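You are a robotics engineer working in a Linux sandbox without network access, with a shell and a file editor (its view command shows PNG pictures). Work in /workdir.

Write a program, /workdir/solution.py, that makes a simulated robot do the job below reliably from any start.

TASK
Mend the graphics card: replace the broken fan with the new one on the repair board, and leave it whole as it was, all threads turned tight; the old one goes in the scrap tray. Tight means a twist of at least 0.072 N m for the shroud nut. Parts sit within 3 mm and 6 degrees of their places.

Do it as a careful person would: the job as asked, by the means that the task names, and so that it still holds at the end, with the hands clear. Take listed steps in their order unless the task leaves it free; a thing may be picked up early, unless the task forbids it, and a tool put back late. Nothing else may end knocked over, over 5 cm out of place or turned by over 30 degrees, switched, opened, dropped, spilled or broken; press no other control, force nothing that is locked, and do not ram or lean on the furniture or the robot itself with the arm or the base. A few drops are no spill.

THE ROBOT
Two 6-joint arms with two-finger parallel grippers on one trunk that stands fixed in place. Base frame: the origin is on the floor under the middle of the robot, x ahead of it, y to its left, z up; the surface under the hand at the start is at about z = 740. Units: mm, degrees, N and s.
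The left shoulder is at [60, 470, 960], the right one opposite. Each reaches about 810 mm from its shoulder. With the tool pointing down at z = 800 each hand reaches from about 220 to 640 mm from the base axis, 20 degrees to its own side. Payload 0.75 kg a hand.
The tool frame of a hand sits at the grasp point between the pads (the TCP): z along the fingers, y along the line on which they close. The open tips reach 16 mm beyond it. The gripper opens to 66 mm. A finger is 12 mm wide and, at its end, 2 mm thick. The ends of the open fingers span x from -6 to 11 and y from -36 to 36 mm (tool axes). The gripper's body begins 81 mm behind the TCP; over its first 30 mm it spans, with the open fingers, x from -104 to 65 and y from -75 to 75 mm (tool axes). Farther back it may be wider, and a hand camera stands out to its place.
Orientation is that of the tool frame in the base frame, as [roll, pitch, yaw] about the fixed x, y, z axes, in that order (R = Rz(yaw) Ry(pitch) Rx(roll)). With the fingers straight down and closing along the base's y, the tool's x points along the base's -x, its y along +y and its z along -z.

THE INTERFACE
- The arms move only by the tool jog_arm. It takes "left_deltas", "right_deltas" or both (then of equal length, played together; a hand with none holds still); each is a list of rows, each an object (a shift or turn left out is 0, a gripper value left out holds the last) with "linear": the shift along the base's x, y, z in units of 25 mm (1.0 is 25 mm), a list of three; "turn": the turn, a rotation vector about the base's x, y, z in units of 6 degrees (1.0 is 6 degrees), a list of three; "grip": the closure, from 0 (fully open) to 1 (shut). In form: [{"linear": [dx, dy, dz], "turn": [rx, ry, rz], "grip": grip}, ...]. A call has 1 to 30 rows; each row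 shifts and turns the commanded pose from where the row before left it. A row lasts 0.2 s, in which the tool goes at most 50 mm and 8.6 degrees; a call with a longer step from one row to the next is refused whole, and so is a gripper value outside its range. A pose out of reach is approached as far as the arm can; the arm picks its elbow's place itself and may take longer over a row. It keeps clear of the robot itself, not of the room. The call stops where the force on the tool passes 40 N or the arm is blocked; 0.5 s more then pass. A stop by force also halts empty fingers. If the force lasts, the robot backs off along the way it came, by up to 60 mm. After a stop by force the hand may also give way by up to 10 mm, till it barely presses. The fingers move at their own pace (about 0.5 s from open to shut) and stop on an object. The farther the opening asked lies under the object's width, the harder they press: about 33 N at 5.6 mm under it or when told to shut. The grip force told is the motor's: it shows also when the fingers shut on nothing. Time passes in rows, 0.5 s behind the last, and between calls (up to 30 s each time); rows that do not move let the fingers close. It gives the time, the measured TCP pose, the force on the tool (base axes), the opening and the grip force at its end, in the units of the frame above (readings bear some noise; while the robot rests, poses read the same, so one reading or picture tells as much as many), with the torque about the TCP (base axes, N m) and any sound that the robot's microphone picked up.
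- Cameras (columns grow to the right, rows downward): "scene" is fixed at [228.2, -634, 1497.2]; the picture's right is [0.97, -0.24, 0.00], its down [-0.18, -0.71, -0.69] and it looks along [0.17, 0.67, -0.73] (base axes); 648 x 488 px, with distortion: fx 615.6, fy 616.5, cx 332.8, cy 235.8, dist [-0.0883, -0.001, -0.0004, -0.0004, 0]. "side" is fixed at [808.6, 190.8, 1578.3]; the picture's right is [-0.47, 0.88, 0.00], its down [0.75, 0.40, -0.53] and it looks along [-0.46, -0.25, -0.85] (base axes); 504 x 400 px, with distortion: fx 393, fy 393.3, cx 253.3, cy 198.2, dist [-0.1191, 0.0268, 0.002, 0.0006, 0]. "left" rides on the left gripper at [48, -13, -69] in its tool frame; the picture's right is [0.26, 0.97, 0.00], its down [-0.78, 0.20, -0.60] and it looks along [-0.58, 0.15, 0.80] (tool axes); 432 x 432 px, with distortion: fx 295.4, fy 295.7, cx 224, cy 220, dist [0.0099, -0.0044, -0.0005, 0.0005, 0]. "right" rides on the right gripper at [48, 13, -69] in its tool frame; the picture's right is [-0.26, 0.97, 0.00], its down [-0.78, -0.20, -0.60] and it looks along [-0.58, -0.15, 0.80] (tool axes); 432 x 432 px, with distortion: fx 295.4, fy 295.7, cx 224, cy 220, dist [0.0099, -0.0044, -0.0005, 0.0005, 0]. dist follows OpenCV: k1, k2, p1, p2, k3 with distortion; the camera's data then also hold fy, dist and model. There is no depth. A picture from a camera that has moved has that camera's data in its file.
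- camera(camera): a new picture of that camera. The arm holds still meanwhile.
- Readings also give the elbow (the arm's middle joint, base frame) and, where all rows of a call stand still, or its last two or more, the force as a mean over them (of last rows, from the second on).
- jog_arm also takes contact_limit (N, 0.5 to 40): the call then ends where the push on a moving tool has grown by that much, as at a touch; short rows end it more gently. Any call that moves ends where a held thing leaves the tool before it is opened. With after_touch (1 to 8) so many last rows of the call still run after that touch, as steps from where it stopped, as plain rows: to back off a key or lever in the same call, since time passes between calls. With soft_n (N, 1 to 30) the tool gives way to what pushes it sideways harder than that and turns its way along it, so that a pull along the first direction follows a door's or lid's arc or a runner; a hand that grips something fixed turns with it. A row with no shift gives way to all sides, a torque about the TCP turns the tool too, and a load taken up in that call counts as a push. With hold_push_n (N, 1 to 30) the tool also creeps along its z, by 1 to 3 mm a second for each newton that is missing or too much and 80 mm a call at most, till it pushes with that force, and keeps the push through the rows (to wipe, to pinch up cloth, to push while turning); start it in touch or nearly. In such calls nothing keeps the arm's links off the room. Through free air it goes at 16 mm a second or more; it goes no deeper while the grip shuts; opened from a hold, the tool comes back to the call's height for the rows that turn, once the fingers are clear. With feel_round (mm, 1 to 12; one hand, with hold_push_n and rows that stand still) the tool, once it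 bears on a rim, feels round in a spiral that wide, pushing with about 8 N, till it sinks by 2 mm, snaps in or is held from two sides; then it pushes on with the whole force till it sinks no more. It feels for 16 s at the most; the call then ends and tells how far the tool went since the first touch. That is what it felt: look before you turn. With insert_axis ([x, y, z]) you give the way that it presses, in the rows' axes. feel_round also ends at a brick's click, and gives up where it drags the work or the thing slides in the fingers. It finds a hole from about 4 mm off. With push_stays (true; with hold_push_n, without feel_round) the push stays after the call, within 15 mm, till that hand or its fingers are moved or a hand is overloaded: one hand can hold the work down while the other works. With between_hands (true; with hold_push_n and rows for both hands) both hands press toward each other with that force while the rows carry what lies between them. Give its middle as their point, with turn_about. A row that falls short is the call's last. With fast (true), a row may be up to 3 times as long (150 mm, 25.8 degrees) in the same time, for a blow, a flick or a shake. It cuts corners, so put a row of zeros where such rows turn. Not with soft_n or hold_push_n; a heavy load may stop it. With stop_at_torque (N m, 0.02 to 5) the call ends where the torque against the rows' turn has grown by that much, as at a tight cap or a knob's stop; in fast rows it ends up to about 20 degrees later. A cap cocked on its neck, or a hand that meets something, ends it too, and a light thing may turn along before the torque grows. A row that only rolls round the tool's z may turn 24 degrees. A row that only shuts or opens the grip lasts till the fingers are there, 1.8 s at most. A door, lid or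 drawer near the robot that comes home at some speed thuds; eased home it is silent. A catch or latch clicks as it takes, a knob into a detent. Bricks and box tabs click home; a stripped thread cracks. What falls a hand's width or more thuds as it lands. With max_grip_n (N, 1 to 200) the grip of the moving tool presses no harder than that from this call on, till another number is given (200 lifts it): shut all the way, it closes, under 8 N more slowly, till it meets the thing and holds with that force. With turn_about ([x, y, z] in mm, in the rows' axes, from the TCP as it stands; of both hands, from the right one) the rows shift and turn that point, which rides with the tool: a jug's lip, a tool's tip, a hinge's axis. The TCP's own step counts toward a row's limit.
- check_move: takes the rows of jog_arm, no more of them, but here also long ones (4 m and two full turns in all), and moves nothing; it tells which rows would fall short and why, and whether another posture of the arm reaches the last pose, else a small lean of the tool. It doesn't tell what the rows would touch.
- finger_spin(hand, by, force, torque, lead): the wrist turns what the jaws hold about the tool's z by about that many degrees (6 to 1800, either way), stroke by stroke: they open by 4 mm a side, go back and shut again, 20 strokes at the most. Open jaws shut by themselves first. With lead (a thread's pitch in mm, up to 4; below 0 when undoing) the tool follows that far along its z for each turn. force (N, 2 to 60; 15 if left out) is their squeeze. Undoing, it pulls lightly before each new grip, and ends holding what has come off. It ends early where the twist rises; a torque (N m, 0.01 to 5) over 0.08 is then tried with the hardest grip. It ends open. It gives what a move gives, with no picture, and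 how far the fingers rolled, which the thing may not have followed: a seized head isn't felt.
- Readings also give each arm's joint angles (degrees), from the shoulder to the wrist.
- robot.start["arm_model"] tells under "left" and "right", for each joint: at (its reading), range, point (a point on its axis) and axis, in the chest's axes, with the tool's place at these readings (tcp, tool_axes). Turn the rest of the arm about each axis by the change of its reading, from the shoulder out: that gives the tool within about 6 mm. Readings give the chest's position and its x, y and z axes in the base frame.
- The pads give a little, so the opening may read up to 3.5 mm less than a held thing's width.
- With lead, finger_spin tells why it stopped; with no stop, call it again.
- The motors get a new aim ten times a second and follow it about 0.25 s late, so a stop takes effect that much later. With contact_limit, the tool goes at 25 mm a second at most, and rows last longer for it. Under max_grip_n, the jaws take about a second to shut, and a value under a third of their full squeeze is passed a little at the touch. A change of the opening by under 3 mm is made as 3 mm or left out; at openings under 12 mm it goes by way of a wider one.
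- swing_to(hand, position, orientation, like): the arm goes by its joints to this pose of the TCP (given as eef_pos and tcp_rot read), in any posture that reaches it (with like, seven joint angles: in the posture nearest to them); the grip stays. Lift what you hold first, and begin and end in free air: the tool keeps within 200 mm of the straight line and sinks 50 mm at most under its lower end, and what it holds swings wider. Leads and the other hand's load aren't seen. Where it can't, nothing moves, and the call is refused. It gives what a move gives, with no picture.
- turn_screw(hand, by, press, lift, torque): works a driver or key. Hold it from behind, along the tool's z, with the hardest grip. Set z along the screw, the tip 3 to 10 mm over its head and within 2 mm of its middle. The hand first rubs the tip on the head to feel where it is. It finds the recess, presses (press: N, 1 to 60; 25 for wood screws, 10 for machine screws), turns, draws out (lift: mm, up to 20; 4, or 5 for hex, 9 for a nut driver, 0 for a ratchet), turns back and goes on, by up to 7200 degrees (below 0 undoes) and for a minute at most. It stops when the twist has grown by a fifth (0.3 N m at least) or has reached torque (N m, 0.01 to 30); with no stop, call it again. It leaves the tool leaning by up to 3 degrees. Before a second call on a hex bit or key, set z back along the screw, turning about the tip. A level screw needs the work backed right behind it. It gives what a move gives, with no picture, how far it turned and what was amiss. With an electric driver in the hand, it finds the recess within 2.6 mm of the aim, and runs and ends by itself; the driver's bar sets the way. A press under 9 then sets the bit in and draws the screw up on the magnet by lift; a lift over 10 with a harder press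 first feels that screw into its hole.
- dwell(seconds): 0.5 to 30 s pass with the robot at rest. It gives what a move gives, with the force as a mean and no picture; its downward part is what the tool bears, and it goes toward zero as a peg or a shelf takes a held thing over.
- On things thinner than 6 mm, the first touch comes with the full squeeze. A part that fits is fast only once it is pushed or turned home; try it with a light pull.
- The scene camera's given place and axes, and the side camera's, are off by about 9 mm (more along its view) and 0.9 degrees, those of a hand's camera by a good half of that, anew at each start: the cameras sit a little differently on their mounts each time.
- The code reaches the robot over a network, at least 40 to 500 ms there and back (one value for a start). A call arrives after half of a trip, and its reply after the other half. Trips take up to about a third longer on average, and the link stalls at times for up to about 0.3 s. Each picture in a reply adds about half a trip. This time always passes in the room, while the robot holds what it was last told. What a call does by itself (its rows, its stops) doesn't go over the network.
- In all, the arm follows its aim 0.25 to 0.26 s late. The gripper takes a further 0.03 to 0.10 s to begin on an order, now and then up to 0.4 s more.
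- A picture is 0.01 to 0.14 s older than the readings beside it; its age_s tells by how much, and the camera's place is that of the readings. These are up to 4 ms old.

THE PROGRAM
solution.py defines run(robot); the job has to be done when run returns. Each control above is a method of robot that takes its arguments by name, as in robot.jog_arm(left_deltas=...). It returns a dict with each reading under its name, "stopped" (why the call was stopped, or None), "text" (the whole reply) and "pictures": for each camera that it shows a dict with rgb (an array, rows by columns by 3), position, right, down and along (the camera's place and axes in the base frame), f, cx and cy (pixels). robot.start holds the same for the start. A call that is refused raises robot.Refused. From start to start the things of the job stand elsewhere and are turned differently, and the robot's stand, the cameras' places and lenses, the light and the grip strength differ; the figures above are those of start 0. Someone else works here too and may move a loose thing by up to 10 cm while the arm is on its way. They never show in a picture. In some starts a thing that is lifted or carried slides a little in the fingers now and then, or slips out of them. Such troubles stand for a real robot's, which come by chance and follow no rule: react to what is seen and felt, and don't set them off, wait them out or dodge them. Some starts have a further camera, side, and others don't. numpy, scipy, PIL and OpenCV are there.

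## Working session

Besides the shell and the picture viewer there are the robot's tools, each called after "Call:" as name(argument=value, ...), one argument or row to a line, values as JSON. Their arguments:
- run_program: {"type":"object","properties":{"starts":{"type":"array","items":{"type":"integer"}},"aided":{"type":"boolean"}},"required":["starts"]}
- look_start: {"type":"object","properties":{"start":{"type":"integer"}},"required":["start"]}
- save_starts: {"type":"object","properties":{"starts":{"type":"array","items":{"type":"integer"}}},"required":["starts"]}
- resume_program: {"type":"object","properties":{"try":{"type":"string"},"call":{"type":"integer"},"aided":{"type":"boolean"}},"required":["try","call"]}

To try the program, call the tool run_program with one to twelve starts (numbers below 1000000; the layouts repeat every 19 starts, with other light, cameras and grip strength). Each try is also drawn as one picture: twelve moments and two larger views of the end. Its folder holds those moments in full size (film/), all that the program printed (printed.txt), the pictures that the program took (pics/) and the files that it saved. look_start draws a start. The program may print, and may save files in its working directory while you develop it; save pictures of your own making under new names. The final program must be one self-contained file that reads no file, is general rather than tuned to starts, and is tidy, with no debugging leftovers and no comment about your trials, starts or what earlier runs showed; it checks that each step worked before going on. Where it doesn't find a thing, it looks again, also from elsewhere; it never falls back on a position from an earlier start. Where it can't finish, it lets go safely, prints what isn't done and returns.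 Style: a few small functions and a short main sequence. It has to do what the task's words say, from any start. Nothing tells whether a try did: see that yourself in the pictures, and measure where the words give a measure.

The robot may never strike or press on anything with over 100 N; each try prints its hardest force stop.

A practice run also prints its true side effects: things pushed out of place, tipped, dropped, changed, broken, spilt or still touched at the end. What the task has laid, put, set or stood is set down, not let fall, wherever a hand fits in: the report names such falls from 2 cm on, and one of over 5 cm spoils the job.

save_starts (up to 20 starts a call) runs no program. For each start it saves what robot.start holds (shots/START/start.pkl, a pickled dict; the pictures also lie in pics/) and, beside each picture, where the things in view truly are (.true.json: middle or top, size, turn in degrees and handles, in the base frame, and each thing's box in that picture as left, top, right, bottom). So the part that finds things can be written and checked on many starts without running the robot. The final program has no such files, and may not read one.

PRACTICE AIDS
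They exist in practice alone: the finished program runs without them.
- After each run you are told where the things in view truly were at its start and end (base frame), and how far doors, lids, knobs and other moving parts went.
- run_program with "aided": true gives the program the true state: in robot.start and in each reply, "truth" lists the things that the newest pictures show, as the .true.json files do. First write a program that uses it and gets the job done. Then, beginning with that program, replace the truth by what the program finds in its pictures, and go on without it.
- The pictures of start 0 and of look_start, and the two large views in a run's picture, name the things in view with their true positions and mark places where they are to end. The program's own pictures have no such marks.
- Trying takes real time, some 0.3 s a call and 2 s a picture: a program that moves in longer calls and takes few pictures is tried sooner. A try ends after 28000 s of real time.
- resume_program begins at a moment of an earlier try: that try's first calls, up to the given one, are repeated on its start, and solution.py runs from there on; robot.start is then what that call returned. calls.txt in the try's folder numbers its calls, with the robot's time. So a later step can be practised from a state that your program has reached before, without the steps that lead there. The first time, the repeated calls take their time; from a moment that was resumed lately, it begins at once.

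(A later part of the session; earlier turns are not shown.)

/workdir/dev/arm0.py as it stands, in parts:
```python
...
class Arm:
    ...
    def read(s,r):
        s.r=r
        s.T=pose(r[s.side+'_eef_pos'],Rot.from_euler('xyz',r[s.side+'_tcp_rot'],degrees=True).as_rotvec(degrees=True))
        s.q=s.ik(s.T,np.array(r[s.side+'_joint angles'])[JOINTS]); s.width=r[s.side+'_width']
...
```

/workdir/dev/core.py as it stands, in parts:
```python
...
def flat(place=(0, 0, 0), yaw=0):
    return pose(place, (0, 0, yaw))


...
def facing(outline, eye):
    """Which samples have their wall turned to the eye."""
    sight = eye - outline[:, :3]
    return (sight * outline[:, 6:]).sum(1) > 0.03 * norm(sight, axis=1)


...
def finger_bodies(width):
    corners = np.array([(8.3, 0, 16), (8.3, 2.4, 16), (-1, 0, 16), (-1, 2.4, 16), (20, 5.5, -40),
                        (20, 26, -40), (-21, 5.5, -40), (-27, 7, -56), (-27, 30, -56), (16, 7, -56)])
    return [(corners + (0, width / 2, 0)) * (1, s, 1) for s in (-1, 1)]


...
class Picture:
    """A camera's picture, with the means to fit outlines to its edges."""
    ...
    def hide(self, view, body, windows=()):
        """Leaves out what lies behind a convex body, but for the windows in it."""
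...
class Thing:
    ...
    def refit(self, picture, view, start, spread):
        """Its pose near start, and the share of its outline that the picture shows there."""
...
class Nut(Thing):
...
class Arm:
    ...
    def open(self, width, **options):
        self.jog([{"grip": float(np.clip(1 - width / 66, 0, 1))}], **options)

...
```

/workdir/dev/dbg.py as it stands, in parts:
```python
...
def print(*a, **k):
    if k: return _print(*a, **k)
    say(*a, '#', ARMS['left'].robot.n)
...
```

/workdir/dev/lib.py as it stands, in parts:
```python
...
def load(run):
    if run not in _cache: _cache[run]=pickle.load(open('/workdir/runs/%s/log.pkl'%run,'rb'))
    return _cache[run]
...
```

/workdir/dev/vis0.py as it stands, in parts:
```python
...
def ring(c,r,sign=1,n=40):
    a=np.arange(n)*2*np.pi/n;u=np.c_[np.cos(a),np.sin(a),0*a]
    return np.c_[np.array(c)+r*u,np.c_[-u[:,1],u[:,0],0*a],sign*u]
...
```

```bash
cd /workdir && cat dev/job.py
```

```text
# ---------------------------------------------------------------- the job

BOARD = np.array([(-130, -320), (170, 320)])   # the repair board's corners, about the card in its brackets
STUD_TOP = 48.3                                # the studs' height over the board
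TWIST = 0.1                                    # N m to which a nut is tightened


class Job:
    """The things on the repair board, and what the two arms do with them, one arm at a time."""

    def __init__(self, robot):
        self.robot = robot
        self.arms = [Arm(robot, "left"), Arm(robot, "right")]
        self.card, self.tray, self.shroud = Card("card"), Tray("scrap tray"), Shroud("shroud", flat((0, 0, 28)))
        self.good, self.old, self.new = self.fans = [Fan("good fan"), BrokenFan("broken fan"), Fan("new fan")]
        self.nuts = [Nut(side + " nut", raised(flat(stud), 46)) for side, stud in zip(("left", "right"), STUDS)]
        self.toppled = ToppledNut("toppled nut")
        self.card.pose = np.eye(4)

    def others(self, thing):
        things = [self.card, self.tray, self.shroud] + self.fans + self.nuts
        return [other for other in things if other is not thing and other.pose is not None and not other.lost]

    @property
    def marks(self):
        """The things that show where the card is."""
        seated = [thing for thing in [self.shroud] + self.fans if thing.seated and thing is not self.arm.load]
        return [self.shroud] if self.shroud in seated else [self.card] + seated

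    # -------- finding room

    def headroom(self, points, margin, thing):
        """How far points are above whatever else than the thing stands under them, or within a margin."""
        least = np.inf
        for other in self.others(thing):
            local = carry(inv(other.pose), points)
            for x, y, *size in other.blocks:
                near = (np.abs(local[:, :2] - (x, y)) < np.array(size[:2]) / 2 + margin).all(1)
                least = min(least, local[near, 2].min(initial=np.inf) - size[2])
        return least

    def cramped(self, tool, thing):
        """0 where the hand, opened for the thing, has plenty of room, up to 3 where it has none."""
        return sum(self.headroom(carry(tool, hand_points(thing.opening)), margin, thing) < 0 for margin in (0, 2, 4))

    def choose(self, thing, goals, most):
        """The arm, turn, shift and lean that best take a thing and bring it to the goals, if any do."""
        best, least = None, np.inf
        for arm, (turn, shift), lean in product(self.arms, thing.grips, range(0, most + 1, 4)):
            tool = thing.pose @ arm.grip(thing, turn, shift, lean)
            later = arm.grip(thing, wrapped(turn, thing.symmetry), shift, lean)
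            stretch = max(arm.stretch(T) for T in [tool] + [goal @ later for goal in goals])
            if stretch <= 1:
                askew = lean + abs(shift) / 2 + abs(wrapped(heading(tool) - arm.yaw)) / 3
                cost = 100 * self.cramped(tool, thing) + askew + stretch
                if cost < least:
                    best, least = (arm, turn, shift, lean), cost
        return best

    def free_spot(self, thing, turn, holds):
        """A pose on the board, near the thing and not close to the trunk, at which each arm can hold it."""
        places = np.mgrid[BOARD[0, 0]:BOARD[1, 0]:5, BOARD[0, 1]:BOARD[1, 1]:5].reshape(2, -1).T
        half = carry(flat(yaw=turn), thing.corners)[:, :2].max(0)
        room = np.where(((places - half > BOARD[0] + 5) & (places + half < BOARD[1] - 5)).all(1), 22.0, 0)
        for other in self.others(thing):
            corners = carry(other.pose, other.corners)[:, :2]
            room = np.minimum(room, np.maximum(corners.min(0) - places - half, places - half - corners.max(0)).max(1))
        ahead = places[:, 0] + self.arm.in_base(self.card.pose)[0, 3]
        cost = norm(places - thing.pose[:2, 3], axis=1) + (340 - ahead).clip(0) - 30 * room
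        for place in places[room > 6][np.argsort(cost[room > 6])]:
            spot = flat((*place, 0), turn)
            if all(arm.stretch(spot @ grip) < 0.99 and not self.cramped(spot @ grip, thing) for arm, grip in holds):
                return spot
        raise Mishap(f"no room for the {thing.name}")

    # -------- getting about and looking

    def use(self, arm):
        if arm is not self.arm:
            self.withdraw()
            self.arm = arm

    def rise(self):
        arm = self.arm
        arm.go(raised(arm.tool, max(95 - arm.tool[2, 3], 0)), 5, 10)
        if arm.halted:
            arm.swing(raised(arm.tool, 10))
        arm.unroll()

    def look(self):
        return self.arm.locate(self.arm.picture(), self.marks)

    def look_at(self, place, height):
        """A picture of a place from above, or from as near to there as the arm gets."""
        arm = self.arm
        above = downward((place[0], place[1] + arm.sign * (0.3 * height - 25), height), arm.yaw)
        above[0, 3] += max(255 - arm.in_base(above)[0, 3], 0)
        way = [between(above, arm.rest, 0, share) for share in np.linspace(0, 1, 40)]
        arm.go(next((T for T in way if arm.stretch(T) <= 1), arm.rest), 5, 40)
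        return arm.picture()

    def sightings(self, things, picture, levels):
        """The poses at which the picture shows something with the outline of one of these things."""
        view, seen = self.arm.view, []
        for other in self.others(things[0]):
            if other in self.fans + self.nuts:
                picture.hide(view @ other.pose, other.corners)
        for thing, level in product(things, levels):
            for guess in thing.spot(picture, view, level):
                T, share = thing.refit(picture, view, guess, (3, 3, 3, 2, 2, 3))
                seen.append((share / thing.sure, thing, T))
        return [(thing, T) for clarity, thing, T in sorted(seen, key=lambda s: -s[0]) if clarity > 0.8]

    def find(self, things, near, levels=(0,), only=None):
        """Looks for one of these things around a place and then all over the board, and makes sure from close by."""
        places = [(near[0], near[1] + y) for y in (0, 90, -90)]
        places += sorted([(20, y) for y in range(-260, 261, 130)], key=lambda place: abs(place[1] - near[1]))
        for place in places:
            aside = self.arm.in_base(flat((*place, 0)))[1, 3] + 50 * self.arm.sign
            self.use(only or self.arms[int(aside < 0)])
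            self.arm.open(66)
            for thing, guess in self.sightings(things, self.look_at(place, 200), levels):
                picture = self.look_at(guess[:2, 3], guess[2, 3] + 100 + thing.size.max() / 3)
                T, share = thing.refit(picture, self.arm.view, guess, (4, 4, 3, 2, 2, 3))
                if share > 0.9 * thing.sure:
                    thing.pose, thing.lost = T, False
                    return thing
        raise Mishap(f"the {things[0].name} is nowhere to be seen")

    def sees(self, thing, spread):
        """Whether a new picture shows the thing near its pose, which is then corrected."""
        picture = self.arm.picture()
        self.arm.locate(picture, self.marks)
        T, share = thing.refit(picture, self.arm.view, thing.pose, spread)
        if share > 0.65 * thing.sure:
            thing.pose = T
        return thing.pose is T

    def confirm(self, thing, spread):
        thing.lost = not self.sees(thing, spread)
        if thing.lost:
            raise Mishap(f"the {thing.name} is not where it was")

    def regain(self, thing):
        """Finds a lost thing, on the board or on the card; a nut that has toppled is stood up."""
        forms = [thing, self.toppled] if thing in self.nuts else [thing]
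        levels = [0] if thing.seat is None else [0, thing.seat[2, 3]]
        for _ in range(3):
            if thing.lost and self.find(forms, thing.pose[:2, 3], levels) is self.toppled:
                thing.pose = self.stand_up(self.toppled)
        if thing.lost:
            raise Mishap(f"the {thing.name} has toppled")

    def find_card(self, arm):
        """Ties an arm's frame to the card, by the shroud."""
        self.find([self.shroud], (0, 0), [28], arm)
        arm.anchor(flat((*self.shroud.pose[:2, 3], 0), heading(self.shroud.pose)))
        self.shroud.pose = self.shroud.seat
        self.look()
        if not all(arm.locate(self.look_at((0, arm.sign * y), 110), self.marks) for y in (150, 90, 30)):
            raise Mishap("the card does not show clearly")

    def find_broken_fan(self):
        """The broken fan is the one whose hub bears the yellow label."""
        picture = self.look_at((0, self.arm.sign * 30), 110)
        seats = [flat((0, y, 26)) for y in (-31, 31)]
        hubs = [picture.sample("warm", self.arm.view @ seat, ring((0, 0, 11.65), 4.5)[:, :3]).mean() for seat in seats]
        if not abs(hubs[0] - hubs[1]) > 25:
            raise Mishap("neither fan shows as the broken one")
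        self.good.seat = self.good.pose = seats[int(np.argmin(hubs))]
        self.new.seat = self.old.seat = self.old.pose = seats[int(np.argmax(hubs))]

    # -------- handling

    def pick(self, thing, goals=()):
        """Takes a thing up, with an arm that can also bring it to the goals."""
        choice = self.choose(thing, goals, 32)
        if not choice:
            raise Mishap(f"the {thing.name} is out of reach")
        arm, turn, shift, lean = choice
        own = wrapped(turn, thing.symmetry)
        thing.pose = thing.pose @ flat(yaw=turn - own)
        self.take(arm, thing, arm.grip(thing, own, shift, lean))

    def pinch(self, thing):
        self.arm.open(0, max_grip_n=thing.squeeze)
        thing.lost = not self.arm.holds(thing)
        if thing.lost:
            raise Mishap(f"the fingers missed the {thing.name}")

    def take(self, arm, thing, grip):
        self.use(arm)
        arm.open(thing.opening)
        for height, within, step, doubt in ((80, 3, 40, 7), (25, 1.5, 10, 3)):
            arm.go(raised(thing.pose @ grip, height), within, step)
            self.confirm(thing, (doubt, doubt, 1.5, 0.7, 0.7, 3))
        arm.go(thing.pose @ grip, 1, 5)
        self.sees(thing, (2, 2, 1.5, 0.7, 0.7, 3))
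        self.pinch(thing)
        arm.load, arm.grasp = thing, inv(arm.tool) @ thing.pose
        arm.grasp[1, 3] = 0
        arm.picture()
        arm.bring(raised(arm.held, 8), 3, 3)

    def ferry(self, goal):
        """Carries the load to above its goal, clear of all on the way even if it slides, and no higher."""
        arm, thing, start = self.arm, self.arm.load, self.arm.held
        start = flat(start[:3, 3] * (1, 1, 0), heading(start))
        way = [between(start, goal, wrapped(heading(goal) - heading(start)), share) for share in np.linspace(0, 1, 30)]
        foot = np.mgrid[-0.5:0.5:9j, -0.5:0.5:9j, 0:1].reshape(3, -1).T * thing.size
        points = np.vstack([foot, carry(inv(arm.grasp), hand_points(arm.width))])
        tops = [max(T[2, 3] - self.headroom(carry(T, points), 12, thing), 20) for T in way]
        heights = maximum_filter1d(np.round(tops), 3) + 12 + thing.size.max() / 20
        for i, T in enumerate(way):
            T[2, 3] = heights[i]
            if i in (0, len(way) - 1):
                arm.bring(T, 3, 25 if i else 6)
                self.look()
            elif heights[i] > min(heights[i - 1], heights[i + 1]) + 2:
                arm.bring(T, 4, 25)

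    def set_down(self, goal):
        arm = self.arm
        arm.bring(raised(goal, 9), 2, 8)
        self.look()
        arm.steer(raised(goal, -3) @ inv(arm.grasp), 2, free=False)
        self.release()

    def hover(self, goal):
        """Brings the load with care to just above where it meets its pins or studs."""
        arm = self.arm
        arm.bring(raised(goal, arm.load.rise + 4), 1.2, 5)
        self.look()
        arm.bring(raised(goal, arm.load.rise + 2), 0.5, 2)

    def press(self, goal, depth):
        """Lowers the load until it bears on something, and tells the hand's height."""
        self.arm.steer(raised(goal, -depth) @ inv(self.arm.grasp), 1.5, free=False)
        self.arm.jog([{}, {}])
        self.look()
        return self.arm.reading[2, 3]

    def seat(self, thing):
        for _ in range(4):
            self.hover(thing.seat)
            self.press(thing.seat, 5)
            if thing.sits(self.arm.held):
                return self.release()
        raise Mishap(f"the {thing.name} does not go home")

    def let_go(self):
        arm, thing = self.arm, self.arm.load
        thing.pose, arm.load = arm.held, None
        arm.lean_on(0)
        arm.open(thing.opening)
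        arm.go(raised(arm.tool, 30), 3, 6)
        return thing

    def release(self):
        """Lets the load go, sees where it lies, and rises."""
        self.confirm(self.let_go(), (0.5, 0.5, 1.5, 2, 2, 2))
        self.rise()

    def park(self, arms=()):
        """Puts the load on the board, turned as it is, where these arms can take it too."""
        thing, turn = self.arm.load, heading(self.arm.held)
        holds = [(self.arm, inv(self.arm.grasp))] + [(arm, flat(yaw=-turn) @ arm.grip(thing)) for arm in arms]
        spot = self.free_spot(thing, turn, holds)
        self.ferry(spot)
        self.set_down(spot)

    def fetch(self, thing, goal):
        """Takes a thing to above its goal; where no arm reaches both, one lays it out for the other."""
        if not self.choose(thing, [goal], 16):
            self.pick(thing)
            self.park(self.arms)
        self.pick(thing, [goal])
        self.ferry(goal)

    def stand_up(self, nut):
        """Lays a toppled nut out, takes it with the hand leaning one way and sets it down leaning the other way."""
        arm = self.arms[int(self.tray.pose[1, 3] > 0)]
        grip = arm.grip(nut, -90 - arm.yaw, -5 * arm.sign, -34)
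        standing = pose((0, 0, 1), (10, 0, 0)) @ inv(nut.upright)
        spot = self.free_spot(nut, 90 - 145 * arm.sign, [(arm, grip), (arm, standing @ grip)])
        self.fetch(nut, spot)
        self.set_down(spot)
        self.take(arm, nut, grip)
        for height in (40, 7):
            arm.bring(raised(spot @ standing, height), 2, 8)
        arm.steer(raised(spot @ standing, -4) @ inv(arm.grasp), 1.5, free=False)
        self.let_go()
        self.rise()
        return spot

    def recover(self):
        """Ends with an empty hand, clear of the work; what it held has to be found anew."""
        arm, thing = self.arm, self.arm.load
        if thing:
            if arm.holds(thing):
                self.park()
            thing.pose, thing.lost, arm.load = arm.held, True, None
        arm.open(arm.width + 14)
        self.rise()

    # -------- turning nuts

    def reach_nut(self, nut):
        self.use(min(self.arms, key=lambda arm: arm.stretch(nut.seat @ arm.grip(nut))))
        self.arm.open(nut.opening)
        for height, within, step in ((110, 2, 40), (85, 1, 10)):
            self.arm.go(downward((*nut.seat[:2, 3], height), self.arm.yaw), within, step)
            if not self.look():
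                raise Mishap("the card is not where it was")

    def take_nut(self, nut, roll, height, press):
        """A new grip on a nut on its stud, with the wrist rolled to an angle."""
        arm = self.arm
        arm.open(nut.opening)
        arm.lean_on(0)
        arm.roll_to(roll)
        arm.go(downward((*nut.seat[:2, 3], np.clip(height, 63, 67)), heading(arm.tool)), 0.9, 4)
        self.pinch(nut)
        arm.lean_on(press)

    def unscrew(self, nut):
        """Turns a nut off its thread and lifts it, without letting go after the last stroke."""
        self.reach_nut(nut)
        arm, home = self.arm, self.arm.rolled
        for stroke in range(8):
            self.take_nut(nut, ROLL, 63 + 0.65 * stroke, 2)
            arm.roll_to(-ROLL if stroke < 7 else home)
            if stroke > 4 and arm.tool[2, 3] > 69.5:
                break
        arm.roll_to(home)
        arm.load, arm.grasp = nut, inv(downward((0, 0, 22), arm.yaw))
        self.lift_off(nut)

    def lift_off(self, nut):
        """Lifts a nut straight up from its stud; if it holds back or the card comes along, it goes back down."""
        arm, start = self.arm, self.arm.tool
        for height in (4, 7, 10):
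            arm.steer(raised(start, height), 2, free=False)
            T, _ = self.shroud.refit(arm.picture(), arm.view, self.shroud.pose, (1, 1, 3, 2, 2, 1))
            lifted = (T - self.shroud.pose)[2] @ (*nut.seat[:2, 3], 0, 1)
            if lifted > 2.5 or arm.tool[2, 3] < start[2, 3] + height - 6 or not arm.holds(nut):
                arm.steer(raised(start, -4), 1.5, free=False)
                self.release()
                raise Mishap(f"the {nut.name} hangs on its thread")

    def start_nut(self, nut):
        """Dabs a nut around the top of its stud until it sinks onto the thread.

        It is first pressed on off the middle. The height that it then seems to have tells by how
        much the camera misjudges its distance, and so its place.
        """
        arm, aside = self.arm, flat((4, 0, 0)) @ nut.seat
        self.hover(aside)
        heights = [self.press(aside, 2.5)]
        sight = carry(arm.held, (0, 0, 15)) - (arm.tool @ arm.mount)[:3, 3]
        error = sight / sight[2] * np.clip(arm.held[2, 3] - STUD_TOP, -4, 2)
        top = flat(error + (*nut.seat[:2, 3], STUD_TOP))
        self.hover(raised(top, -2))
        for dab in range(12):
            goal = top @ flat(0.6 * dab ** 0.5 * np.array([np.cos(2.4 * dab), np.sin(2.4 * dab), 0]))
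            if dab:
                arm.steer(raised(goal, -0.5) @ inv(arm.grasp), 1, free=False)
            heights.append(self.press(goal, 4.5))
            if heights[-1] < max(heights[-3:]) - 1.7 and nut.sits(arm.held):
                return self.release()
        self.lift_off(nut)
        raise Mishap(f"the {nut.name} does not find its thread")

    def tighten(self, nut):
        """Runs a nut down until the twist rises; then a slow turn with a new grip has to meet the full twist."""
        self.reach_nut(nut)
        arm = self.arm
        for stroke in range(12):
            self.take_nut(nut, -ROLL, 67 - 0.55 * stroke, 3)
            if arm.roll_to(ROLL - 32, 10, stop_at_torque=0.8 * TWIST):
                break
        arm.open(22)
        arm.open(0)
        tight = arm.holds(nut) and (arm.roll_to(arm.rolled + 30, 2, stop_at_torque=TWIST) or arm.twist > 1.5 * TWIST)
        arm.open(nut.opening)
        self.rise()
        if not (tight and self.sees(nut, (0.3, 0.3, 4, 0.5, 0.5, 1)) and nut.pose[2, 3] < 43.3):
            raise Mishap(f"the {nut.name} is not tight")

    # -------- steps

    def prepare(self):
        for arm in self.arms[::-1]:
            arm.swing(arm.rest)
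            if arm.calibrate() < 0.6:
                raise Mishap(f"the {arm.side} camera does not show its fingers")

    def survey(self):
        for arm in self.arms:
            self.find_card(arm)
        self.find_broken_fan()
        self.find([self.tray], (20, -230))
        self.find([self.new], (20, 230))
        for nut in self.nuts:
            nut.pose = nut.seat

    def take_off(self, thing):
        self.regain(thing)
        if thing in self.nuts and thing.seated:
            self.unscrew(thing)
        elif (np.abs(thing.pose[:2, 3]) < (self.card.size + thing.size)[:2] / 2).all():
            self.pick(thing)
        if self.arm.load:
            self.park()

    def in_tray(self, fan):
        return (np.abs((inv(self.tray.pose) @ fan.pose)[:3, 3]) < (30, 40, 9)).all()

    def scrap(self, fan):
        self.regain(self.tray)
        self.regain(fan)
        if not self.in_tray(fan):
            x, y = self.tray.pose[:2, 3]
            self.fetch(fan, flat((x, y + 15 * np.sign(y), 4)))   # from here the fan does not hide the far rim
            self.confirm(self.tray, (7, 7, 1.5, 0.5, 0.5, 4))
            self.set_down(flat((*self.tray.pose[:2, 3], 4)))
            self.confirm(self.tray, (7, 7, 1.5, 0.5, 0.5, 4))
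        if not self.in_tray(fan):
            raise Mishap(f"the {fan.name} is not in the tray")

    def install(self, thing):
        self.regain(thing)
        if not thing.seated:
            self.fetch(thing, thing.seat)
            (self.start_nut if thing in self.nuts else self.seat)(thing)
        if not thing.seated:
            raise Mishap(f"the {thing.name} is not seated")

    def fasten(self, nut):
        self.install(nut)
        self.tighten(nut)

    def withdraw(self):
        """Takes the arm to its rest; what it still holds goes back to where it was taken."""
        if self.arm.load:
            self.ferry(self.arm.load.pose)
            self.set_down(self.arm.load.pose)
        self.arm.go(self.arm.rest, 10, 40)

    def persist(self, step, *things):
        """Does a step, anew after each mishap."""
        for attempt in range(6):
            try:
                if attempt:
                    self.recover()
                step(*things)
                return True
            except (Mishap, self.robot.Refused) as mishap:
                print(mishap)
        return False


def run(robot):
    job = Job(robot)
    left, right = job.nuts
    steps = [(job.prepare,), (job.survey,), (job.take_off, left), (job.take_off, right), (job.take_off, job.shroud),
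             (job.scrap, job.old), (job.install, job.new), (job.install, job.shroud),
             (job.fasten, left), (job.fasten, right)]
    stuck = False
    for step, *things in steps:
        if stuck or not job.persist(step, *things):
            print("not done:", step.__name__.replace("_", " "), *(thing.name for thing in things))
            stuck = stuck or not job.persist(job.recover) or step != job.fasten
    job.persist(job.withdraw)
```

```bash
cd /workdir && sed -n 335,356p dev/core.py; echo -----; cat dev/lib.py; echo -----; cat dev/t45.py; echo ------; cat dev/dbg.py
```

```text
        ys, xs = np.mgrid[-420:420, -240:280]
        pixels = picture.project(carry(view, np.c_[xs.ravel(), ys.ravel(), np.full(xs.size, level + self.size[2])]))
        yaws = np.arange(0, self.symmetry, 250 / self.size.max())
        scores = np.zeros((len(yaws),) + xs.shape, np.float32)
        for layer, outline in self.shape(np.array([0, 0, 1e4])):
            plan = cv2.remap(picture.layers[layer], pixels.astype(np.float32).reshape(*xs.shape, 2), None, 1)
            slope = np.array(np.gradient(cv2.GaussianBlur(plan, (0, 0), 1.3))[::-1])
            slope *= picture.shows(pixels).reshape(xs.shape) / (norm(slope, axis=0) + 3)
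            for score, yaw in zip(scores, yaws):
                turned = flat(yaw=yaw)
                columns, rows, _ = np.round(carry(turned, outline[:, :3]) + 85).astype(int).T
                for part, out in zip(slope, carry(turned, outline[:, 6:]).T):
                    kernel = np.zeros((171, 171), np.float32)
                    np.add.at(kernel, (rows, columns), -out)
                    score += cv2.filter2D(part, -1, kernel, borderType=cv2.BORDER_CONSTANT)
        best = scores.max(0)
        for _ in range(4):
            cell = np.unravel_index(best.argmax(), best.shape)
            yield flat((xs[cell], ys[cell], level), wrapped(yaws[scores[:, cell[0], cell[1]].argmax()], self.symmetry))
            best[np.hypot(xs - xs[cell], ys - ys[cell]) < self.size[0] / 2] = 0


-----
import pickle, sys, os
exec(open('/workdir/dev/core.py').read())
np.set_printoptions(precision=2, suppress=True, linewidth=200)
_cache={}
def load(run):
    if run not in _cache: _cache[run]=pickle.load(open('/workdir/runs/%s/log.pkl'%run,'rb'))
    return _cache[run]
def shot(run,n):
    LOG,STATE=load(run); s=[x for x in STATE if x['n']==n][0]
    p=Picture(LOG[n][2]['pictures'][s['side']])
    for b in finger_bodies(s['width']): p.hide(inv(s['mount']),b)
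    p.s=s; p.T=s.get('located',s['tool']); p.view=inv(p.T@s['mount']); p.truth=LOG[n][2].get('truth'); p.name='%s/%d'%(run[:3],n)
    return p
def rect(p,view,z,x0,x1,y0,y1,sc=8,grid=10):
    xs=np.arange(x0,x1,1/sc); ys=np.arange(y1,y0,-1/sc); X,Y=np.meshgrid(xs,ys)
    px=p.project(carry(view,np.c_[X.ravel(),Y.ravel(),np.full(X.size,z)])).astype(np.float32).reshape(*X.shape,2)
    im=cv2.remap(p.rgb,px[...,0],px[...,1],cv2.INTER_CUBIC); im=(255*(im/255.)**0.7).astype(np.uint8); o=im.copy()
    if grid:
        for x in range(int(np.ceil(x0/grid))*grid,int(x1),grid):
            cv2.line(o,(int((x-x0)*sc),0),(int((x-x0)*sc),o.shape[0]),(255,0,255),1); cv2.putText(im,str(x),(int((x-x0)*sc)+2,12),0,0.4,(255,0,255))
        for y in range(int(np.ceil(y0/grid))*grid,int(y1),grid):
            cv2.line(o,(0,int((y1-y)*sc)),(o.shape[1],int((y1-y)*sc)),(255,0,255),1); cv2.putText(im,str(y),(2,int((y1-y)*sc)-2),0,0.4,(255,0,255))
    return cv2.addWeighted(im,0.65,o,0.35,0)
def overlay(p,items,sc=3,reach=2.5,gamma=0.7):
    im=cv2.resize((255*(p.rgb/255.)**gamma).astype(np.uint8),None,fx=sc,fy=sc,interpolation=cv2.INTER_CUBIC)
    for view,shape in items:
        f=p.match(view,shape,reach); m=p.miss(view,f); px=p.project(carry(view,f[:,:3]))
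        for (u,v),e in zip((px+0.5)*sc-0.5,m):
            cv2.circle(im,(int(round(u)),int(round(v))),1 if sc<3 else 2,(0,255,0) if abs(e)<1 else (255,0,0) if np.isnan(e) else (255,255,0),-1)
    cv2.putText(im,getattr(p,'name',''),(4,14),0,0.5,(255,0,255))
    return im
def save(ims,out='a.png',cols=3):
    h=max(i.shape[0] for i in ims); w=max(i.shape[1] for i in ims); W=np.zeros((h*((len(ims)+cols-1)//cols),w*min(cols,len(ims)),3),np.uint8)
    for k,i in enumerate(ims): W[(k//cols)*h:(k//cols)*h+i.shape[0],(k%cols)*w:(k%cols)*w+i.shape[1]]=i
    cv2.imwrite(out,W[:,:,::-1])
-----
# dataset of nut pictures from the jpgs
exec(open('/workdir/dev/lib.py').read())
import re,glob
OUT=[]; sh=Shroud('s',flat((0,0,28))); nut=Nut('n')
for f in sorted(glob.glob('/workdir/runs/03[3789]*/log.txt')):
    d=os.path.dirname(f); S=pickle.load(open(d+'/snap.pkl','rb')); n0,start,arms,_,_=S[2]
    L=open(f).read().split('\n'); step=0; side=None; prev=None; k=0
    def pic(n,side,w):
        data=dict(start['pictures'][side]); data.pop('rgb'); return dict(file=d+'/n%04d.jpg'%n,data=data,mount=arms[side]['mount'],w=w)
    def mk(p):
        P=Picture(dict(p['data'],rgb=cv2.imread(p['file'])[:,:,::-1]))
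        for b in finger_bodies(p['w']): P.hide(inv(p['mount']),b)
        return P
    for i,l in enumerate(L):
        if l.startswith('STEP'): step=int(l.split()[1]); k=0
        m=re.match(r'  locate (\w+) # (\d+)',l)
        if m: side,ln=m.group(1),int(m.group(2))
        if l.startswith('  choose'): k=0; straight="0, 0, 0," in l
        if l.startswith('rolled'): prev='rolled'
        if l.startswith('pressed'): prev='pressed'
        m=re.match(r'  refit (left|right) nut # (\d+) (\S+) by \[.*?\] at \[(.*?)\] (.*)',l)
        if not m or int(m.group(2))!=ln or step not in (8,9): continue
        at=np.array(m.group(4).split(),float); p=pic(ln,side,28.3); P=mk(p); yaw=-90 if side=='left' else 90; tr=eval(m.group(5))
        if at[2]>30 and abs(at[0])<6:
            y=69*np.sign(at[1]); z=41 if prev=='rolled' else 45
            if not any(t[2]-758 in (z,z+1) and t[4]<2 for t in tr): continue
            cam=downward((0,y,100 if z==41 else 96),yaw)@p['mount']; best=None
            for dz in (0,6):
                r=search([(P,lambda x:inv(pose(x[:3])@pose((0,y,60))@pose(turn=x[3:])@pose((0,-y,-60))@raised(cam,dz))@sh.seat,sh.shape)],np.zeros(6),np.diag([4,4,5,2,2,2])**2)
                x=r[0]; v=inv(pose(x[:3])@pose((0,y,60))@pose(turn=x[3:])@pose((0,-y,-60))@raised(cam,dz))
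                if best is None or r[2]>best[0][2]: best=(r,v)
            if best[0][3]<0.85: print('skip',d,ln,best[0][2:]); continue
            OUT.append(dict(p,kind='tight' if z==41 else 'stud',T=best[1]@flat((0,y,z)),share=float(m.group(3))))
        elif at[2]<5 and straight and k<3 and float(m.group(3))>0.5:
            h=(80,25,0)[k]; k+=1
            tool=raised(downward((0,0,8),yaw)@pose(-TIPS),h); v=inv(tool@p['mount'])
            T,s=nut.refit(P,v,np.eye(4),(4,4,3,0.7,0.7,1))
            if s<0.5: continue
            C=v@T; up=C[:3,2]; c=carry(C,(0,0,15)); C[:3,3]+=c*(-at[2]/(c@up))
            OUT.append(dict(p,kind='board%d'%h,T=C,share=float(m.group(3))))
pickle.dump(OUT,open('/workdir/dev/nutset.pkl','wb')); import collections; print(collections.Counter(o['kind'] for o in OUT))
------


# ======================= DEV ONLY
import pickle, time, traceback, copy
np.set_printoptions(precision=2, suppress=True, linewidth=200)
LOG = []; STATE = []; GOS = []; SNAP = {}; ARMS = {}; JOB = []
VERBOSE = globals().get('VERBOSE', False); RESUME = globals().get('RESUME', None); STOP = globals().get('STOP', 99)
_lines = open('log.txt', 'w')
def note(*a):
    print(*a, file=_lines); _lines.flush()
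_print = print
def say(*a):
    _print(*a); note(*a)
class Proxy:
    def __init__(s, robot):
        s._r = robot; s.start = robot.start; s.Refused = robot.Refused; s.n = 0; s.last = robot.start; s.truth = {}; s.t = 0; LOG.append(('start', {}, robot.start))
        s.now = robot.start
        if RESUME: s.start = pickle.load(open('/workdir/runs/%s/snap.pkl' % RESUME[0], 'rb'))[RESUME[-1]][1]
    def __getattr__(s, name):
        def f(**k):
            r = getattr(s._r, name)(**k); s.n += 1; LOG.append((name, k, r)); s.last = r; s.t = r.get('time') or s.t
            extra = [l[:160] for l in r['text'].split('\n') if not l.startswith(('time', 'left_', 'right_', 'chest', 'taken', 'left joints allow', 'right joints allow', 'stops so far'))]
            if extra and name != 'check_move': note('  #', s.n, name, {a: b for a, b in k.items() if 'deltas' not in a and a not in ('position', 'orientation', 'like')}, extra)
            return r
        return f
_init = Arm.__init__
def init(s, *a, **k):
    _init(s, *a, **k); ARMS[s.side] = s
Arm.__init__ = init
THINGS = {}
_tinit = Thing.__init__
def tinit(s, *a, **k):
    _tinit(s, *a, **k); THINGS[s.name] = s
Thing.__init__ = tinit
def checkpoint(name):
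    r = ARMS['left'].robot
    arms = {k: copy.deepcopy({a: (b.name if a == 'load' and b else b) for a, b in A.__dict__.items() if a != 'robot'}) for k, A in ARMS.items()}
    SNAP[name] = (r.n, r.start, arms, JOB[0].arm.side, {k: copy.deepcopy((t.pose, t.seat, t.lost)) for k, t in THINGS.items()})
    pickle.dump(SNAP, open('snap.pkl', 'wb'))
def restore(run, name):
    n, start, arms, side, things = pickle.load(open('/workdir/runs/%s/snap.pkl' % run, 'rb'))[name]
    robot = ARMS['left'].robot
    robot.n = n; robot.start = start; LOG[0] = ('start', {}, start); LOG.extend([('old', {}, {})] * n)
    for k, d in arms.items():
        A = ARMS[k]; A.__dict__.update(d)
        if A.load: A.load = THINGS[A.load]
    for k, v in things.items(): THINGS[k].pose, THINGS[k].seat, THINGS[k].lost = v
    JOB[0].arm = ARMS[side]
def tr(name):
    name = {'new fan': 'fan', 'good fan': 'fan', 'shroud': 'fan shroud'}.get(name, 'shroud nut' if 'nut' in name else name)
    return [(*[int(v) for v in t['centre']], int(t['yaw']), t['tilt']) for t in ARMS['left'].robot.last.get('truth', []) if t['name'] == name and 'centre' in t]
def six(T): return np.r_[T[:3, 3], turn_of(T)]
def st(A, tag, name=None):
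    name = name or (A.load.name if A.load else '')
    note(tag, A.side, '#', A.robot.n, 'load' if A.load else 'tool', six(A.held) if A.load else A.tool[:3, 3], 'roll %.1f' % A.rolled, 'w', A.width, 'z %.1f' % A.reading[2, 3], 'F', A.reply[A.side + '_ft_force'], A.reply[A.side + '_wrist_torque'][2], tr(name))
_go = Arm.go; MISS = []
def go(s, goal, *a, **k):
    n = s.robot.n; MISS.clear()
    try: r = _go(s, goal, *a, **k)
    except Mishap:
        note('  HELD', goal[:3, 3], a, *[m[:3] for m in MISS]); raise
    if VERBOSE or s.robot.n - n > 7: note('  go', s.side, goal[:3, 3], a, 'calls', s.robot.n - n, 'miss', gap(goal, s.tool), '#', s.robot.n)
    GOS.append((s.robot.n - n, a, k, gap(goal, s.tool), list(MISS), s.robot.n)); return r
Arm.go = go
_steer = Arm.steer
def steer(s, goal, step=30, free=True):
    _steer(s, goal, step, free); MISS.append(gap(goal, s.tool))
    if not free: st(s, 'pressed')
Arm.steer = steer
_roll = Arm.roll_to
def roll(s, *a, **k):
    r = _roll(s, *a, **k)
    if s.width < 20: st(s, 'rolled', 'nut')
    return r
Arm.roll_to = roll
_pic = Arm.picture
def pic(s, *a, **k):
    STATE.append(dict(n=s.robot.n + 1, side=s.side, q=s.q.copy(), errors=s.errors.copy(), spread=s.spread.copy(), mount=s.mount.copy(), tool=s.tool, width=s.width, load=s.load and s.load.name, grasp=s.grasp, fits=[], things={k: t.pose for k, t in THINGS.items()}))
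    p = _pic(s, *a, **k); p.n = s.robot.n
    cv2.imwrite('n%04d.jpg' % p.n, p.rgb[:, :, ::-1]); return p
Arm.picture = pic
_fit = fit
LASTFIT = []
def fit(*a, **k):
    r = _fit(*a, **k); LASTFIT.append(r[2:]); return r
_loc = Arm.locate
def loc(s, p, marks, *a, **k):
    T = s.tool; LASTFIT.clear(); r = _loc(s, p, marks, *a, **k)
    note('  locate', s.side, '#', s.robot.n, r, '%d %.2f' % max(LASTFIT), len(LASTFIT), 'jump', gap(s.tool, T)); STATE[-1]['located'] = s.tool; STATE[-1]['marks'] = [m.name for m in marks]; return r
Arm.locate = loc
_refit = Thing.refit
def refit(s, p, view, start, spread, *a, **k):
    T, share = _refit(s, p, view, start, spread, *a, **k); held = any(A.load is s for A in ARMS.values())
    if share > 0.45 or held or max(spread) != 3 or spread[2] != 3: note('  held ' if held else '  refit', s.name, '#', getattr(p, 'n', ARMS['left'].robot.n), '%.2f' % share, 'by', six(inv(start) @ T), *(() if held else ('at', T[:3, 3])), tr(s.name))
    if STATE: STATE[-1]['fits'].append((s.name, view @ T, share))
    return T, share
Thing.refit = refit
_choose = Job.choose
def choose(s, thing, goals, most):
    r = _choose(s, thing, goals, most); note('  choose', thing.name, most, r and (r[0].side, *r[1:], 'cramped', s.cramped(thing.pose @ r[0].grip(thing, *r[1:]), thing))); return r
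Job.choose = choose
_spot = Job.free_spot
def spot(s, thing, *a):
    r = _spot(s, thing, *a); note('  spot', thing.name, r[:2, 3]); return r
Job.free_spot = spot
_persist = Job.persist
COUNT = [0]
def persist(s, step, *things):
    JOB[:] = [s]; i = COUNT[0]; COUNT[0] += 1
    if RESUME and i < RESUME[1]: return True
    if RESUME and i == RESUME[1]:
        restore(RESUME[0], RESUME[2] if len(RESUME) > 2 else RESUME[1])
        if 'AFTER' in globals(): AFTER(s)
    if i >= STOP: return True
    checkpoint(i); note('STEP', i, step.__name__, *[t.name for t in things], '#', s.robot.n, 't', s.robot.t, 'cpu %.0f' % time.process_time())
    return _persist(s, step, *things)
Job.persist = persist
def print(*a, **k):
    if k: return _print(*a, **k)
    say(*a, '#', ARMS['left'].robot.n)
_run = run
def run(robot):
    t = time.time(); c = time.process_time()
    try: _run(Proxy(robot))
    except Exception: say(traceback.format_exc())
    note('real %.0f cpu %.1f' % (time.time() - t, time.process_time() - c))
    pickle.dump((LOG, STATE), open('log.pkl', 'wb')); pickle.dump(GOS, open('gos.pkl', 'wb'))
```

```bash
cd /workdir/dev && cat > t46.py <<'EOF'
exec(open('/workdir/dev/lib.py').read())
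D=pickle.load(open('nutset.pkl','rb'))
def mk(p):
    P=Picture(dict(p['data'],rgb=cv2.imread(p['file'])[:,:,::-1]))
    for b in finger_bodies(p['w']): P.hide(inv(p['mount']),b)
    r,g,b=np.moveaxis(P.rgb.astype(np.float32),2,0)
    P.layers.update(g=g,minrg=np.minimum(r,g),b=b,minall=np.minimum(np.minimum(r,g),b))
    return P
PS=[mk(p) for p in D]
import collections
for top in ('steel','g','minrg','pale','minall'):
    class N(Nut):
        def shape(self, eye):
            foot = ring((0, 0, 0), 6.35)
            return [(top, ring((0, 0, 20), 8.16)), ("cool", foot[facing(foot, eye)])]
    n=N('n'); R=collections.defaultdict(list)
    for p,P in zip(D,PS):
        T,s=n.refit(P,p['T'],np.eye(4),(0.5,0.5,1.5,2,2,2) if p['kind'] in('stud','tight') else (3,3,1.5,.7,.7,3))
        R[p['kind']].append((s,*T[:3,3]))
    print(top)
    for k,v in sorted(R.items()):
        v=np.array(v); print('  ',k,len(v),'share',np.percentile(v[:,0],[0,5,25,50,100]),'mean',v[:,1:].mean(0),'sd',v[:,1:].std(0))
EOF
time python3 t46.py
```

```text
bash:  2555 Killed                     python3 t46.py

real	3m49.885s
user	0m5.323s
sys	1m44.642s
```

```bash
cd /workdir/dev && cat > t46.py <<'EOF'
exec(open('/workdir/dev/lib.py').read())
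import collections
D=pickle.load(open('nutset.pkl','rb'))
def mk(p):
    P=Picture(dict(p['data'],rgb=cv2.imread(p['file'])[:,:,::-1]))
    for b in finger_bodies(p['w']): P.hide(inv(p['mount']),b)
    r,g,b=np.moveaxis(P.rgb.astype(np.float32),2,0)
    P.layers.update(g=g,minrg=np.minimum(r,g),minall=np.minimum(np.minimum(r,g),b))
    return P
class N(Nut):
    def shape(self, eye):
        foot = ring((0, 0, 0), 6.35)
        return [(self.top, ring((0, 0, 20), 8.16)), ("cool", foot[facing(foot, eye)])]
R=collections.defaultdict(list); n=N('n')
for p in D:
    P=mk(p)
    for top in ('steel','g','minrg','pale'):
        n.top=top
        T,s=n.refit(P,p['T'],np.eye(4),(0.5,0.5,1.5,2,2,2) if p['kind'] in('stud','tight') else (3,3,1.5,.7,.7,3))
        R[top,p['kind']].append((s,*T[:3,3]))
for k,v in sorted(R.items()):
    v=np.array(v); print('  ',k,len(v),'share',np.percentile(v[:,0],[0,5,25,50,100]),'mean',v[:,1:].mean(0),'sd',v[:,1:].std(0))
pickle.dump(dict(R),open('r46.pkl','wb'))
EOF
time python3 t46.py
```

```text
   ('g', 'board0') 98 share [0.17 0.19 0.21 0.32 0.67] mean [ 0.19 -0.4  -0.81] sd [0.41 0.83 0.97]
   ('g', 'board25') 98 share [0.22 0.26 0.33 0.39 0.63] mean [ 0.14 -0.12 -0.73] sd [0.24 0.38 0.8 ]
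   ('g', 'board80') 106 share [0.25 0.27 0.3  0.35 0.71] mean [ 0.16 -0.43 -0.4 ] sd [0.32 0.57 0.38]
   ('g', 'stud') 90 share [0.25 0.44 0.55 0.68 0.84] mean [-0.03 -0.06 -0.45] sd [0.25 0.28 0.7 ]
   ('g', 'tight') 94 share [0.29 0.38 0.51 0.61 0.88] mean [-0.04 -0.06 -0.45] sd [0.23 0.23 0.84]
   ('minrg', 'board0') 98 share [0.21 0.24 0.3  0.38 0.7 ] mean [ 0.21 -0.4  -0.81] sd [0.35 0.87 1.1 ]
   ('minrg', 'board25') 98 share [0.3  0.33 0.44 0.51 0.65] mean [ 0.12 -0.18 -0.71] sd [0.2  0.36 0.89]
   ('minrg', 'board80') 106 share [0.23 0.28 0.32 0.37 0.71] mean [ 0.15 -0.34 -0.41] sd [0.3  0.56 0.37]
   ('minrg', 'stud') 90 share [0.28 0.44 0.55 0.68 0.84] mean [-0.03 -0.06 -0.47] sd [0.26 0.28 0.69]
   ('minrg', 'tight') 94 share [0.31 0.38 0.52 0.61 0.88] mean [-0.04 -0.07 -0.46] sd [0.23 0.23 0.83]
   ('pale', 'board0') 98 share [0.21 0.26 0.31 0.37 0.68] mean [ 0.31 -0.33 -0.94] sd [0.36 0.82 0.94]
   ('pale', 'board25') 98 share [0.26 0.31 0.4  0.47 0.61] mean [ 0.14 -0.14 -0.73] sd [0.21 0.38 0.86]
   ('pale', 'board80') 106 share [0.23 0.27 0.3  0.35 0.71] mean [ 0.17 -0.41 -0.42] sd [0.31 0.56 0.39]
   ('pale', 'stud') 90 share [0.32 0.4  0.52 0.58 0.81] mean [ 0.   -0.05 -0.26] sd [0.23 0.28 0.72]
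   ('pale', 'tight') 94 share [0.28 0.34 0.48 0.54 0.79] mean [-0.04 -0.07 -0.31] sd [0.23 0.23 0.82]
   ('steel', 'board0') 98 share [0.42 0.52 0.56 0.6  0.68] mean [ 0.17 -0.01 -1.16] sd [0.11 0.73 0.61]
   ('steel', 'board25') 98 share [0.46 0.53 0.6  0.63 0.7 ] mean [ 0.11 -0.   -1.05] sd [0.08 0.47 0.46]
   ('steel', 'board80') 106 share [0.39 0.46 0.55 0.61 0.71] mean [ 0.03 -0.04 -0.42] sd [0.07 0.15 0.3 ]
   ('steel', 'stud') 90 share [0.31 0.42 0.51 0.56 0.91] mean [-0.06 -0.04 -0.24] sd [0.25 0.29 0.67]
   ('steel', 'tight') 94 share [0.39 0.4  0.45 0.53 0.9 ] mean [-0.08 -0.03 -0.39] sd [0.24 0.21 0.6 ]
real	7m1.907s
user	7m1.246s
sys	0m0.249s
```

```bash
cd /workdir/dev && cat > t47.py <<'EOF'
exec(open('/workdir/dev/lib.py').read())
import collections
D=pickle.load(open('nutset.pkl','rb'))
def mk(p):
    P=Picture(dict(p['data'],rgb=cv2.imread(p['file'])[:,:,::-1]))
    for b in finger_bodies(p['w']): P.hide(inv(p['mount']),b)
    return P
R=collections.defaultdict(list); n=Nut('n'); rng=np.random.default_rng(1)
for p in D[::2]:
    P=mk(p)
    a=rng.uniform(0,6.28); d=rng.uniform(25,45); S=flat((d*np.cos(a),d*np.sin(a),0))
    T,s=n.refit(P,p['T'],S,(0.5,0.5,1.5,2,2,2) if p['kind'] in('stud','tight') else (7,7,1.5,.7,.7,3) if p['kind']=='board80' else (3,3,1.5,.7,.7,3))
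    if norm(T[:2,3])>3: R[p['kind']].append(s)
for k,v in sorted(R.items()):
    print('  ',k,len(v),'share',np.percentile(v,[0,50,75,90,95,100]))
EOF
time python3 t47.py; grep -h "refit .* nut" ../runs/03[789]*/log.txt | awk '{print $6}' | sort -n | awk '{c[int($1*20)]++} END{for(i=0;i<=20;i++) if(c[i]) print i/20, c[i]}'
```

```text
   board0 48 share [0.   0.   0.03 0.09 0.1  0.12]
   board25 50 share [0.   0.   0.   0.09 0.13 0.18]
   board80 51 share [0.   0.   0.17 0.26 0.33 0.38]
   stud 45 share [0.   0.04 0.09 0.16 0.16 0.17]
   tight 47 share [0.   0.02 0.05 0.08 0.1  0.12]
0 6
0.3 1
0.35 1
0.4 3
0.45 21
0.5 16
0.55 30
0.6 34
0.65 179
0.7 205
0.75 8
0.8 3
0.85 7
0.9 8
0.95 3
1 2
real	1m17.925s
user	1m17.919s
sys	0m0.120s
```

```bash
cd /workdir/dev && for t in "new fan" "broken fan" "scrap tray"; do echo $t; grep -h "refit $t" ../runs/03[3789]*/log.txt | awk '{print $6}' | sort -n | awk '{c[int($1*20)]++} END{for(i=0;i<=20;i++) if(c[i]) printf "%s:%s ", i/20, c[i]; print ""}'; done; echo shroud;  grep -h "refit shroud" ../runs/03[3789]*/log.txt | awk '{print $5}' | sort -n | awk '{c[int($1*20)]++} END{for(i=0;i<=20;i++) if(c[i]) printf "%s:%s ", i/20, c[i]; print ""}'; grep -h -B1 "is not where it was" ../runs/03[3789]*/log.txt | grep refit | cut -c1-150
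```

```text
new fan
0:1 0.65:4 0.7:19 0.75:30 0.8:21 0.85:62 0.9:68 0.95:78 1:5 
broken fan
0.5:1 0.55:2 0.6:10 0.65:15 0.7:24 0.75:28 0.8:41 0.85:22 0.9:5 0.95:55 1:33 
scrap tray
0.4:1 0.45:33 0.5:6 0.55:1 0.7:1 0.75:1 0.8:2 0.85:5 0.9:11 0.95:8 1:163 
shroud
0:1 0.2:1 0.45:73 0.5:88 0.55:45 0.6:32 0.65:89 0.7:110 0.75:34 0.8:2 0.85:3 0.9:36 0.95:271 1:278 
  refit right nut # 501 0.00 by [ 0. -0. -0. -0.  0.  0.] at [ 75.67 -13.61  -0.6 ] [(392, 141, 799, 154, 0), (521, 54, 758, 158, 0)]
  refit right nut # 593 0.34 by [ 0.6   0.18  0.67 -1.99  2.42  0.01] at [ -0.7  -69.57  42.81] [(343, 92, 799, -176, 0), (343, -46, 803, -105, 0)]
  refit left nut # 355 0.00 by [ 0.  0.  0. -0.  0.  0.] at [ -1.08 128.8   -2.99] [(423, 154, 756, 149, 90), (393, -159, 758, -106, 0)]
  refit right nut # 620 0.08 by [ 0.05  0.01  0.14 -0.02  0.24  0.  ] at [  -1.12 -128.75    1.9 ] [(393, 42, 799, -64, 0), (390, -144, 756, -173, 90)
  refit toppled nut # 638 0.25 by [-0.85  0.48  0.11  0.    0.01  0.19] at [  -0.66 -117.04    1.16] [(393, 42, 799, -64, 0), (390, -144, 756, -173, 9
  refit toppled nut # 657 0.19 by [-0.45 -0.25 -0.11  0.   -0.    0.08] at [  -0.93 -116.34    1.52] [(392, 42, 799, -64, 0), (390, -144, 756, -173, 9
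  refit toppled nut # 673 0.22 by [ 0.07 -0.18 -0.01  0.01 -0.    0.15] at [  -2.27 -116.49    1.7 ] [(393, 42, 799, -64, 0), (390, -144, 756, -173, 9
  refit toppled nut # 689 0.27 by [ 8.93  0.36  1.76  0.07  0.06 -2.68] at [ -13.16 -118.1     3.29] [(393, 42, 799, -63, 0), (390, -144, 756, -173, 9
  refit right nut # 588 0.02 by [-0.11  0.03  0.01 -0.16 -0.64 -0.  ] at [  -2.21 -129.1     0.76] [(343, -59, 799, -115, 0), (339, -262, 758, -108, 0
  refit scrap tray # 346 0.44 by [-9.61  0.91  3.36 -0.37 -0.09 -1.45] at [  60.29 -232.06    0.71] [(503, -263, 760, -90, 0)]
  refit shroud # 421 0.57 by [10.16  4.82  0.04  0.08  0.13  0.2 ] at [-84.55   5.59   1.06] [(360, 39, 754, -90, 0)]
  refit shroud # 353 0.23 by [-8.58  0.05 -0.42 -0.   -0.03 -0.35] at [85.16 92.55 -0.52] [(480, 252, 754, -91, 0)]
  refit right nut # 497 0.00 by [ 0. -0.  0. -0. -0.  0.] at [   1.21 -126.11   -3.62] [(393, -9, 799, -108, 0), (303, -197, 758, -78, 0)]
  refit scrap tray # 311 0.50 by [ 0.23 -0.02  0.76  0.16 -0.04 -0.24] at [  59.88 -235.45    0.04] [(453, -213, 760, -90, 0)]
  refit left nut # 459 0.00 by [-0.  0. -0.  0.  0.  0.] at [ -2.34 127.22  -3.38] [(457, 150, 756, -78, 90), (391, -102, 758, -107, 0)]
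  refit left nut # 374 0.00 by [ 0.  0.  0. -0. -0. -0.] at [ -1.74 125.39  -3.29] [(479, 114, 758, 167, 0), (392, -151, 758, -106, 0)]
  refit right nut # 509 0.00 by [-0. -0. -0.  0.  0. -0.] at [   0.58 -123.97   -3.46] [(393, -9, 799, -114, 0), (292, -210, 756, -75, 90)]
  refit right nut # 527 0.00 by [ 0.  0. -0. -0. -0. -0.] at [ 73.91 -12.83  -2.09] [(393, 141, 799, 163, 0), (542, 29, 758, 135, 1)]
  refit new fan # 291 0.00 by [ 0.  0. -0. -0.  0. -0.] at [-93.31 201.32   1.37] [(413, 194, 754, 1, 0), (443, -59, 780, -90, 0)]
  refit right nut # 501 0.00 by [ 0.  0.  0.  0. -0.  0.] at [  -2.29 -125.25   -3.48] [(343, -59, 799, -110, 0), (280, -295, 758, -96, 0)]
  refit shroud # 368 0.03 by [ 1.23  0.71  0.03 -0.01  0.01  0.29] at [100.36  95.54  -0.1 ] [(524, 237, 754, -89, 0)]
```

```bash
cd /workdir/dev && python3 - <<'EOF'
import pickle,collections,numpy as np
D=pickle.load(open('nutset.pkl','rb'))
R=collections.defaultdict(list)
for p in D:
    R[p['file'].split('/')[3]].append((p['kind'][-2:],p['share']))
for k,v in R.items():
    if min(s for kk,s in v if kk in('80','25','d0'))<0.62: print(k,v)
EOF
```

```text
(no output)
```

```bash
cd /workdir && sed -i 's/if share > 0.65 \* thing.sure:/if share > thing.sure - 0.3:/' dev/job.py && grep -n "sure" dev/job.py dev/core.py && cat dev/core.py dev/job.py > solution.py && python3 -m py_compile solution.py; python3 -m pyflakes solution.py; awk 'length>120' solution.py | wc -l; python3 - <<'EOF'
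import ast,re
src=open('/workdir/solution.py').read()
t=ast.parse(src)
names=set()
for n in ast.walk(t):
    if isinstance(n,(ast.FunctionDef,ast.ClassDef)): names.add(n.name)
    if isinstance(n,ast.Attribute) and isinstance(n.ctx,ast.Store): names.add(n.attr)
    if isinstance(n,ast.Name) and isinstance(n.ctx,ast.Store): names.add(n.id)
print([n for n in names if len(re.findall(r'\b'+n+r'\b',src))<2])
EOF
```

```text
dev/job.py:114:                seen.append((share / thing.sure, thing, T))
dev/job.py:118:        """Looks for one of these things around a place and then all over the board, and makes sure from close by."""
dev/job.py:128:                if share > 0.9 * thing.sure:
dev/job.py:138:        if share > thing.sure - 0.3:
dev/core.py:293:    sure = 0.8         # the share of its outline that has to show where it lies free
dev/core.py:326:        if share < self.sure:
dev/core.py:377:    size, sure = np.array([58, 156, 13]), 0.9
dev/core.py:388:    size, symmetry, sure, rise = np.array([50, 50, 12]), 90, 0.72, 5.5
dev/core.py:403:    size, symmetry, sure, rise, depth, squeeze = np.array([16, 16, 20]), 1, 0.58, 3.5, 8, 200
dev/core.py:418:    size, symmetry, sure, depth = np.array([16, 20, 16]), 360, 0.77, 2.5
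dev/core.py:618:            if share > 0.6 * self.load.sure:
0
['run']
python3.13: No module named pyflakes
```

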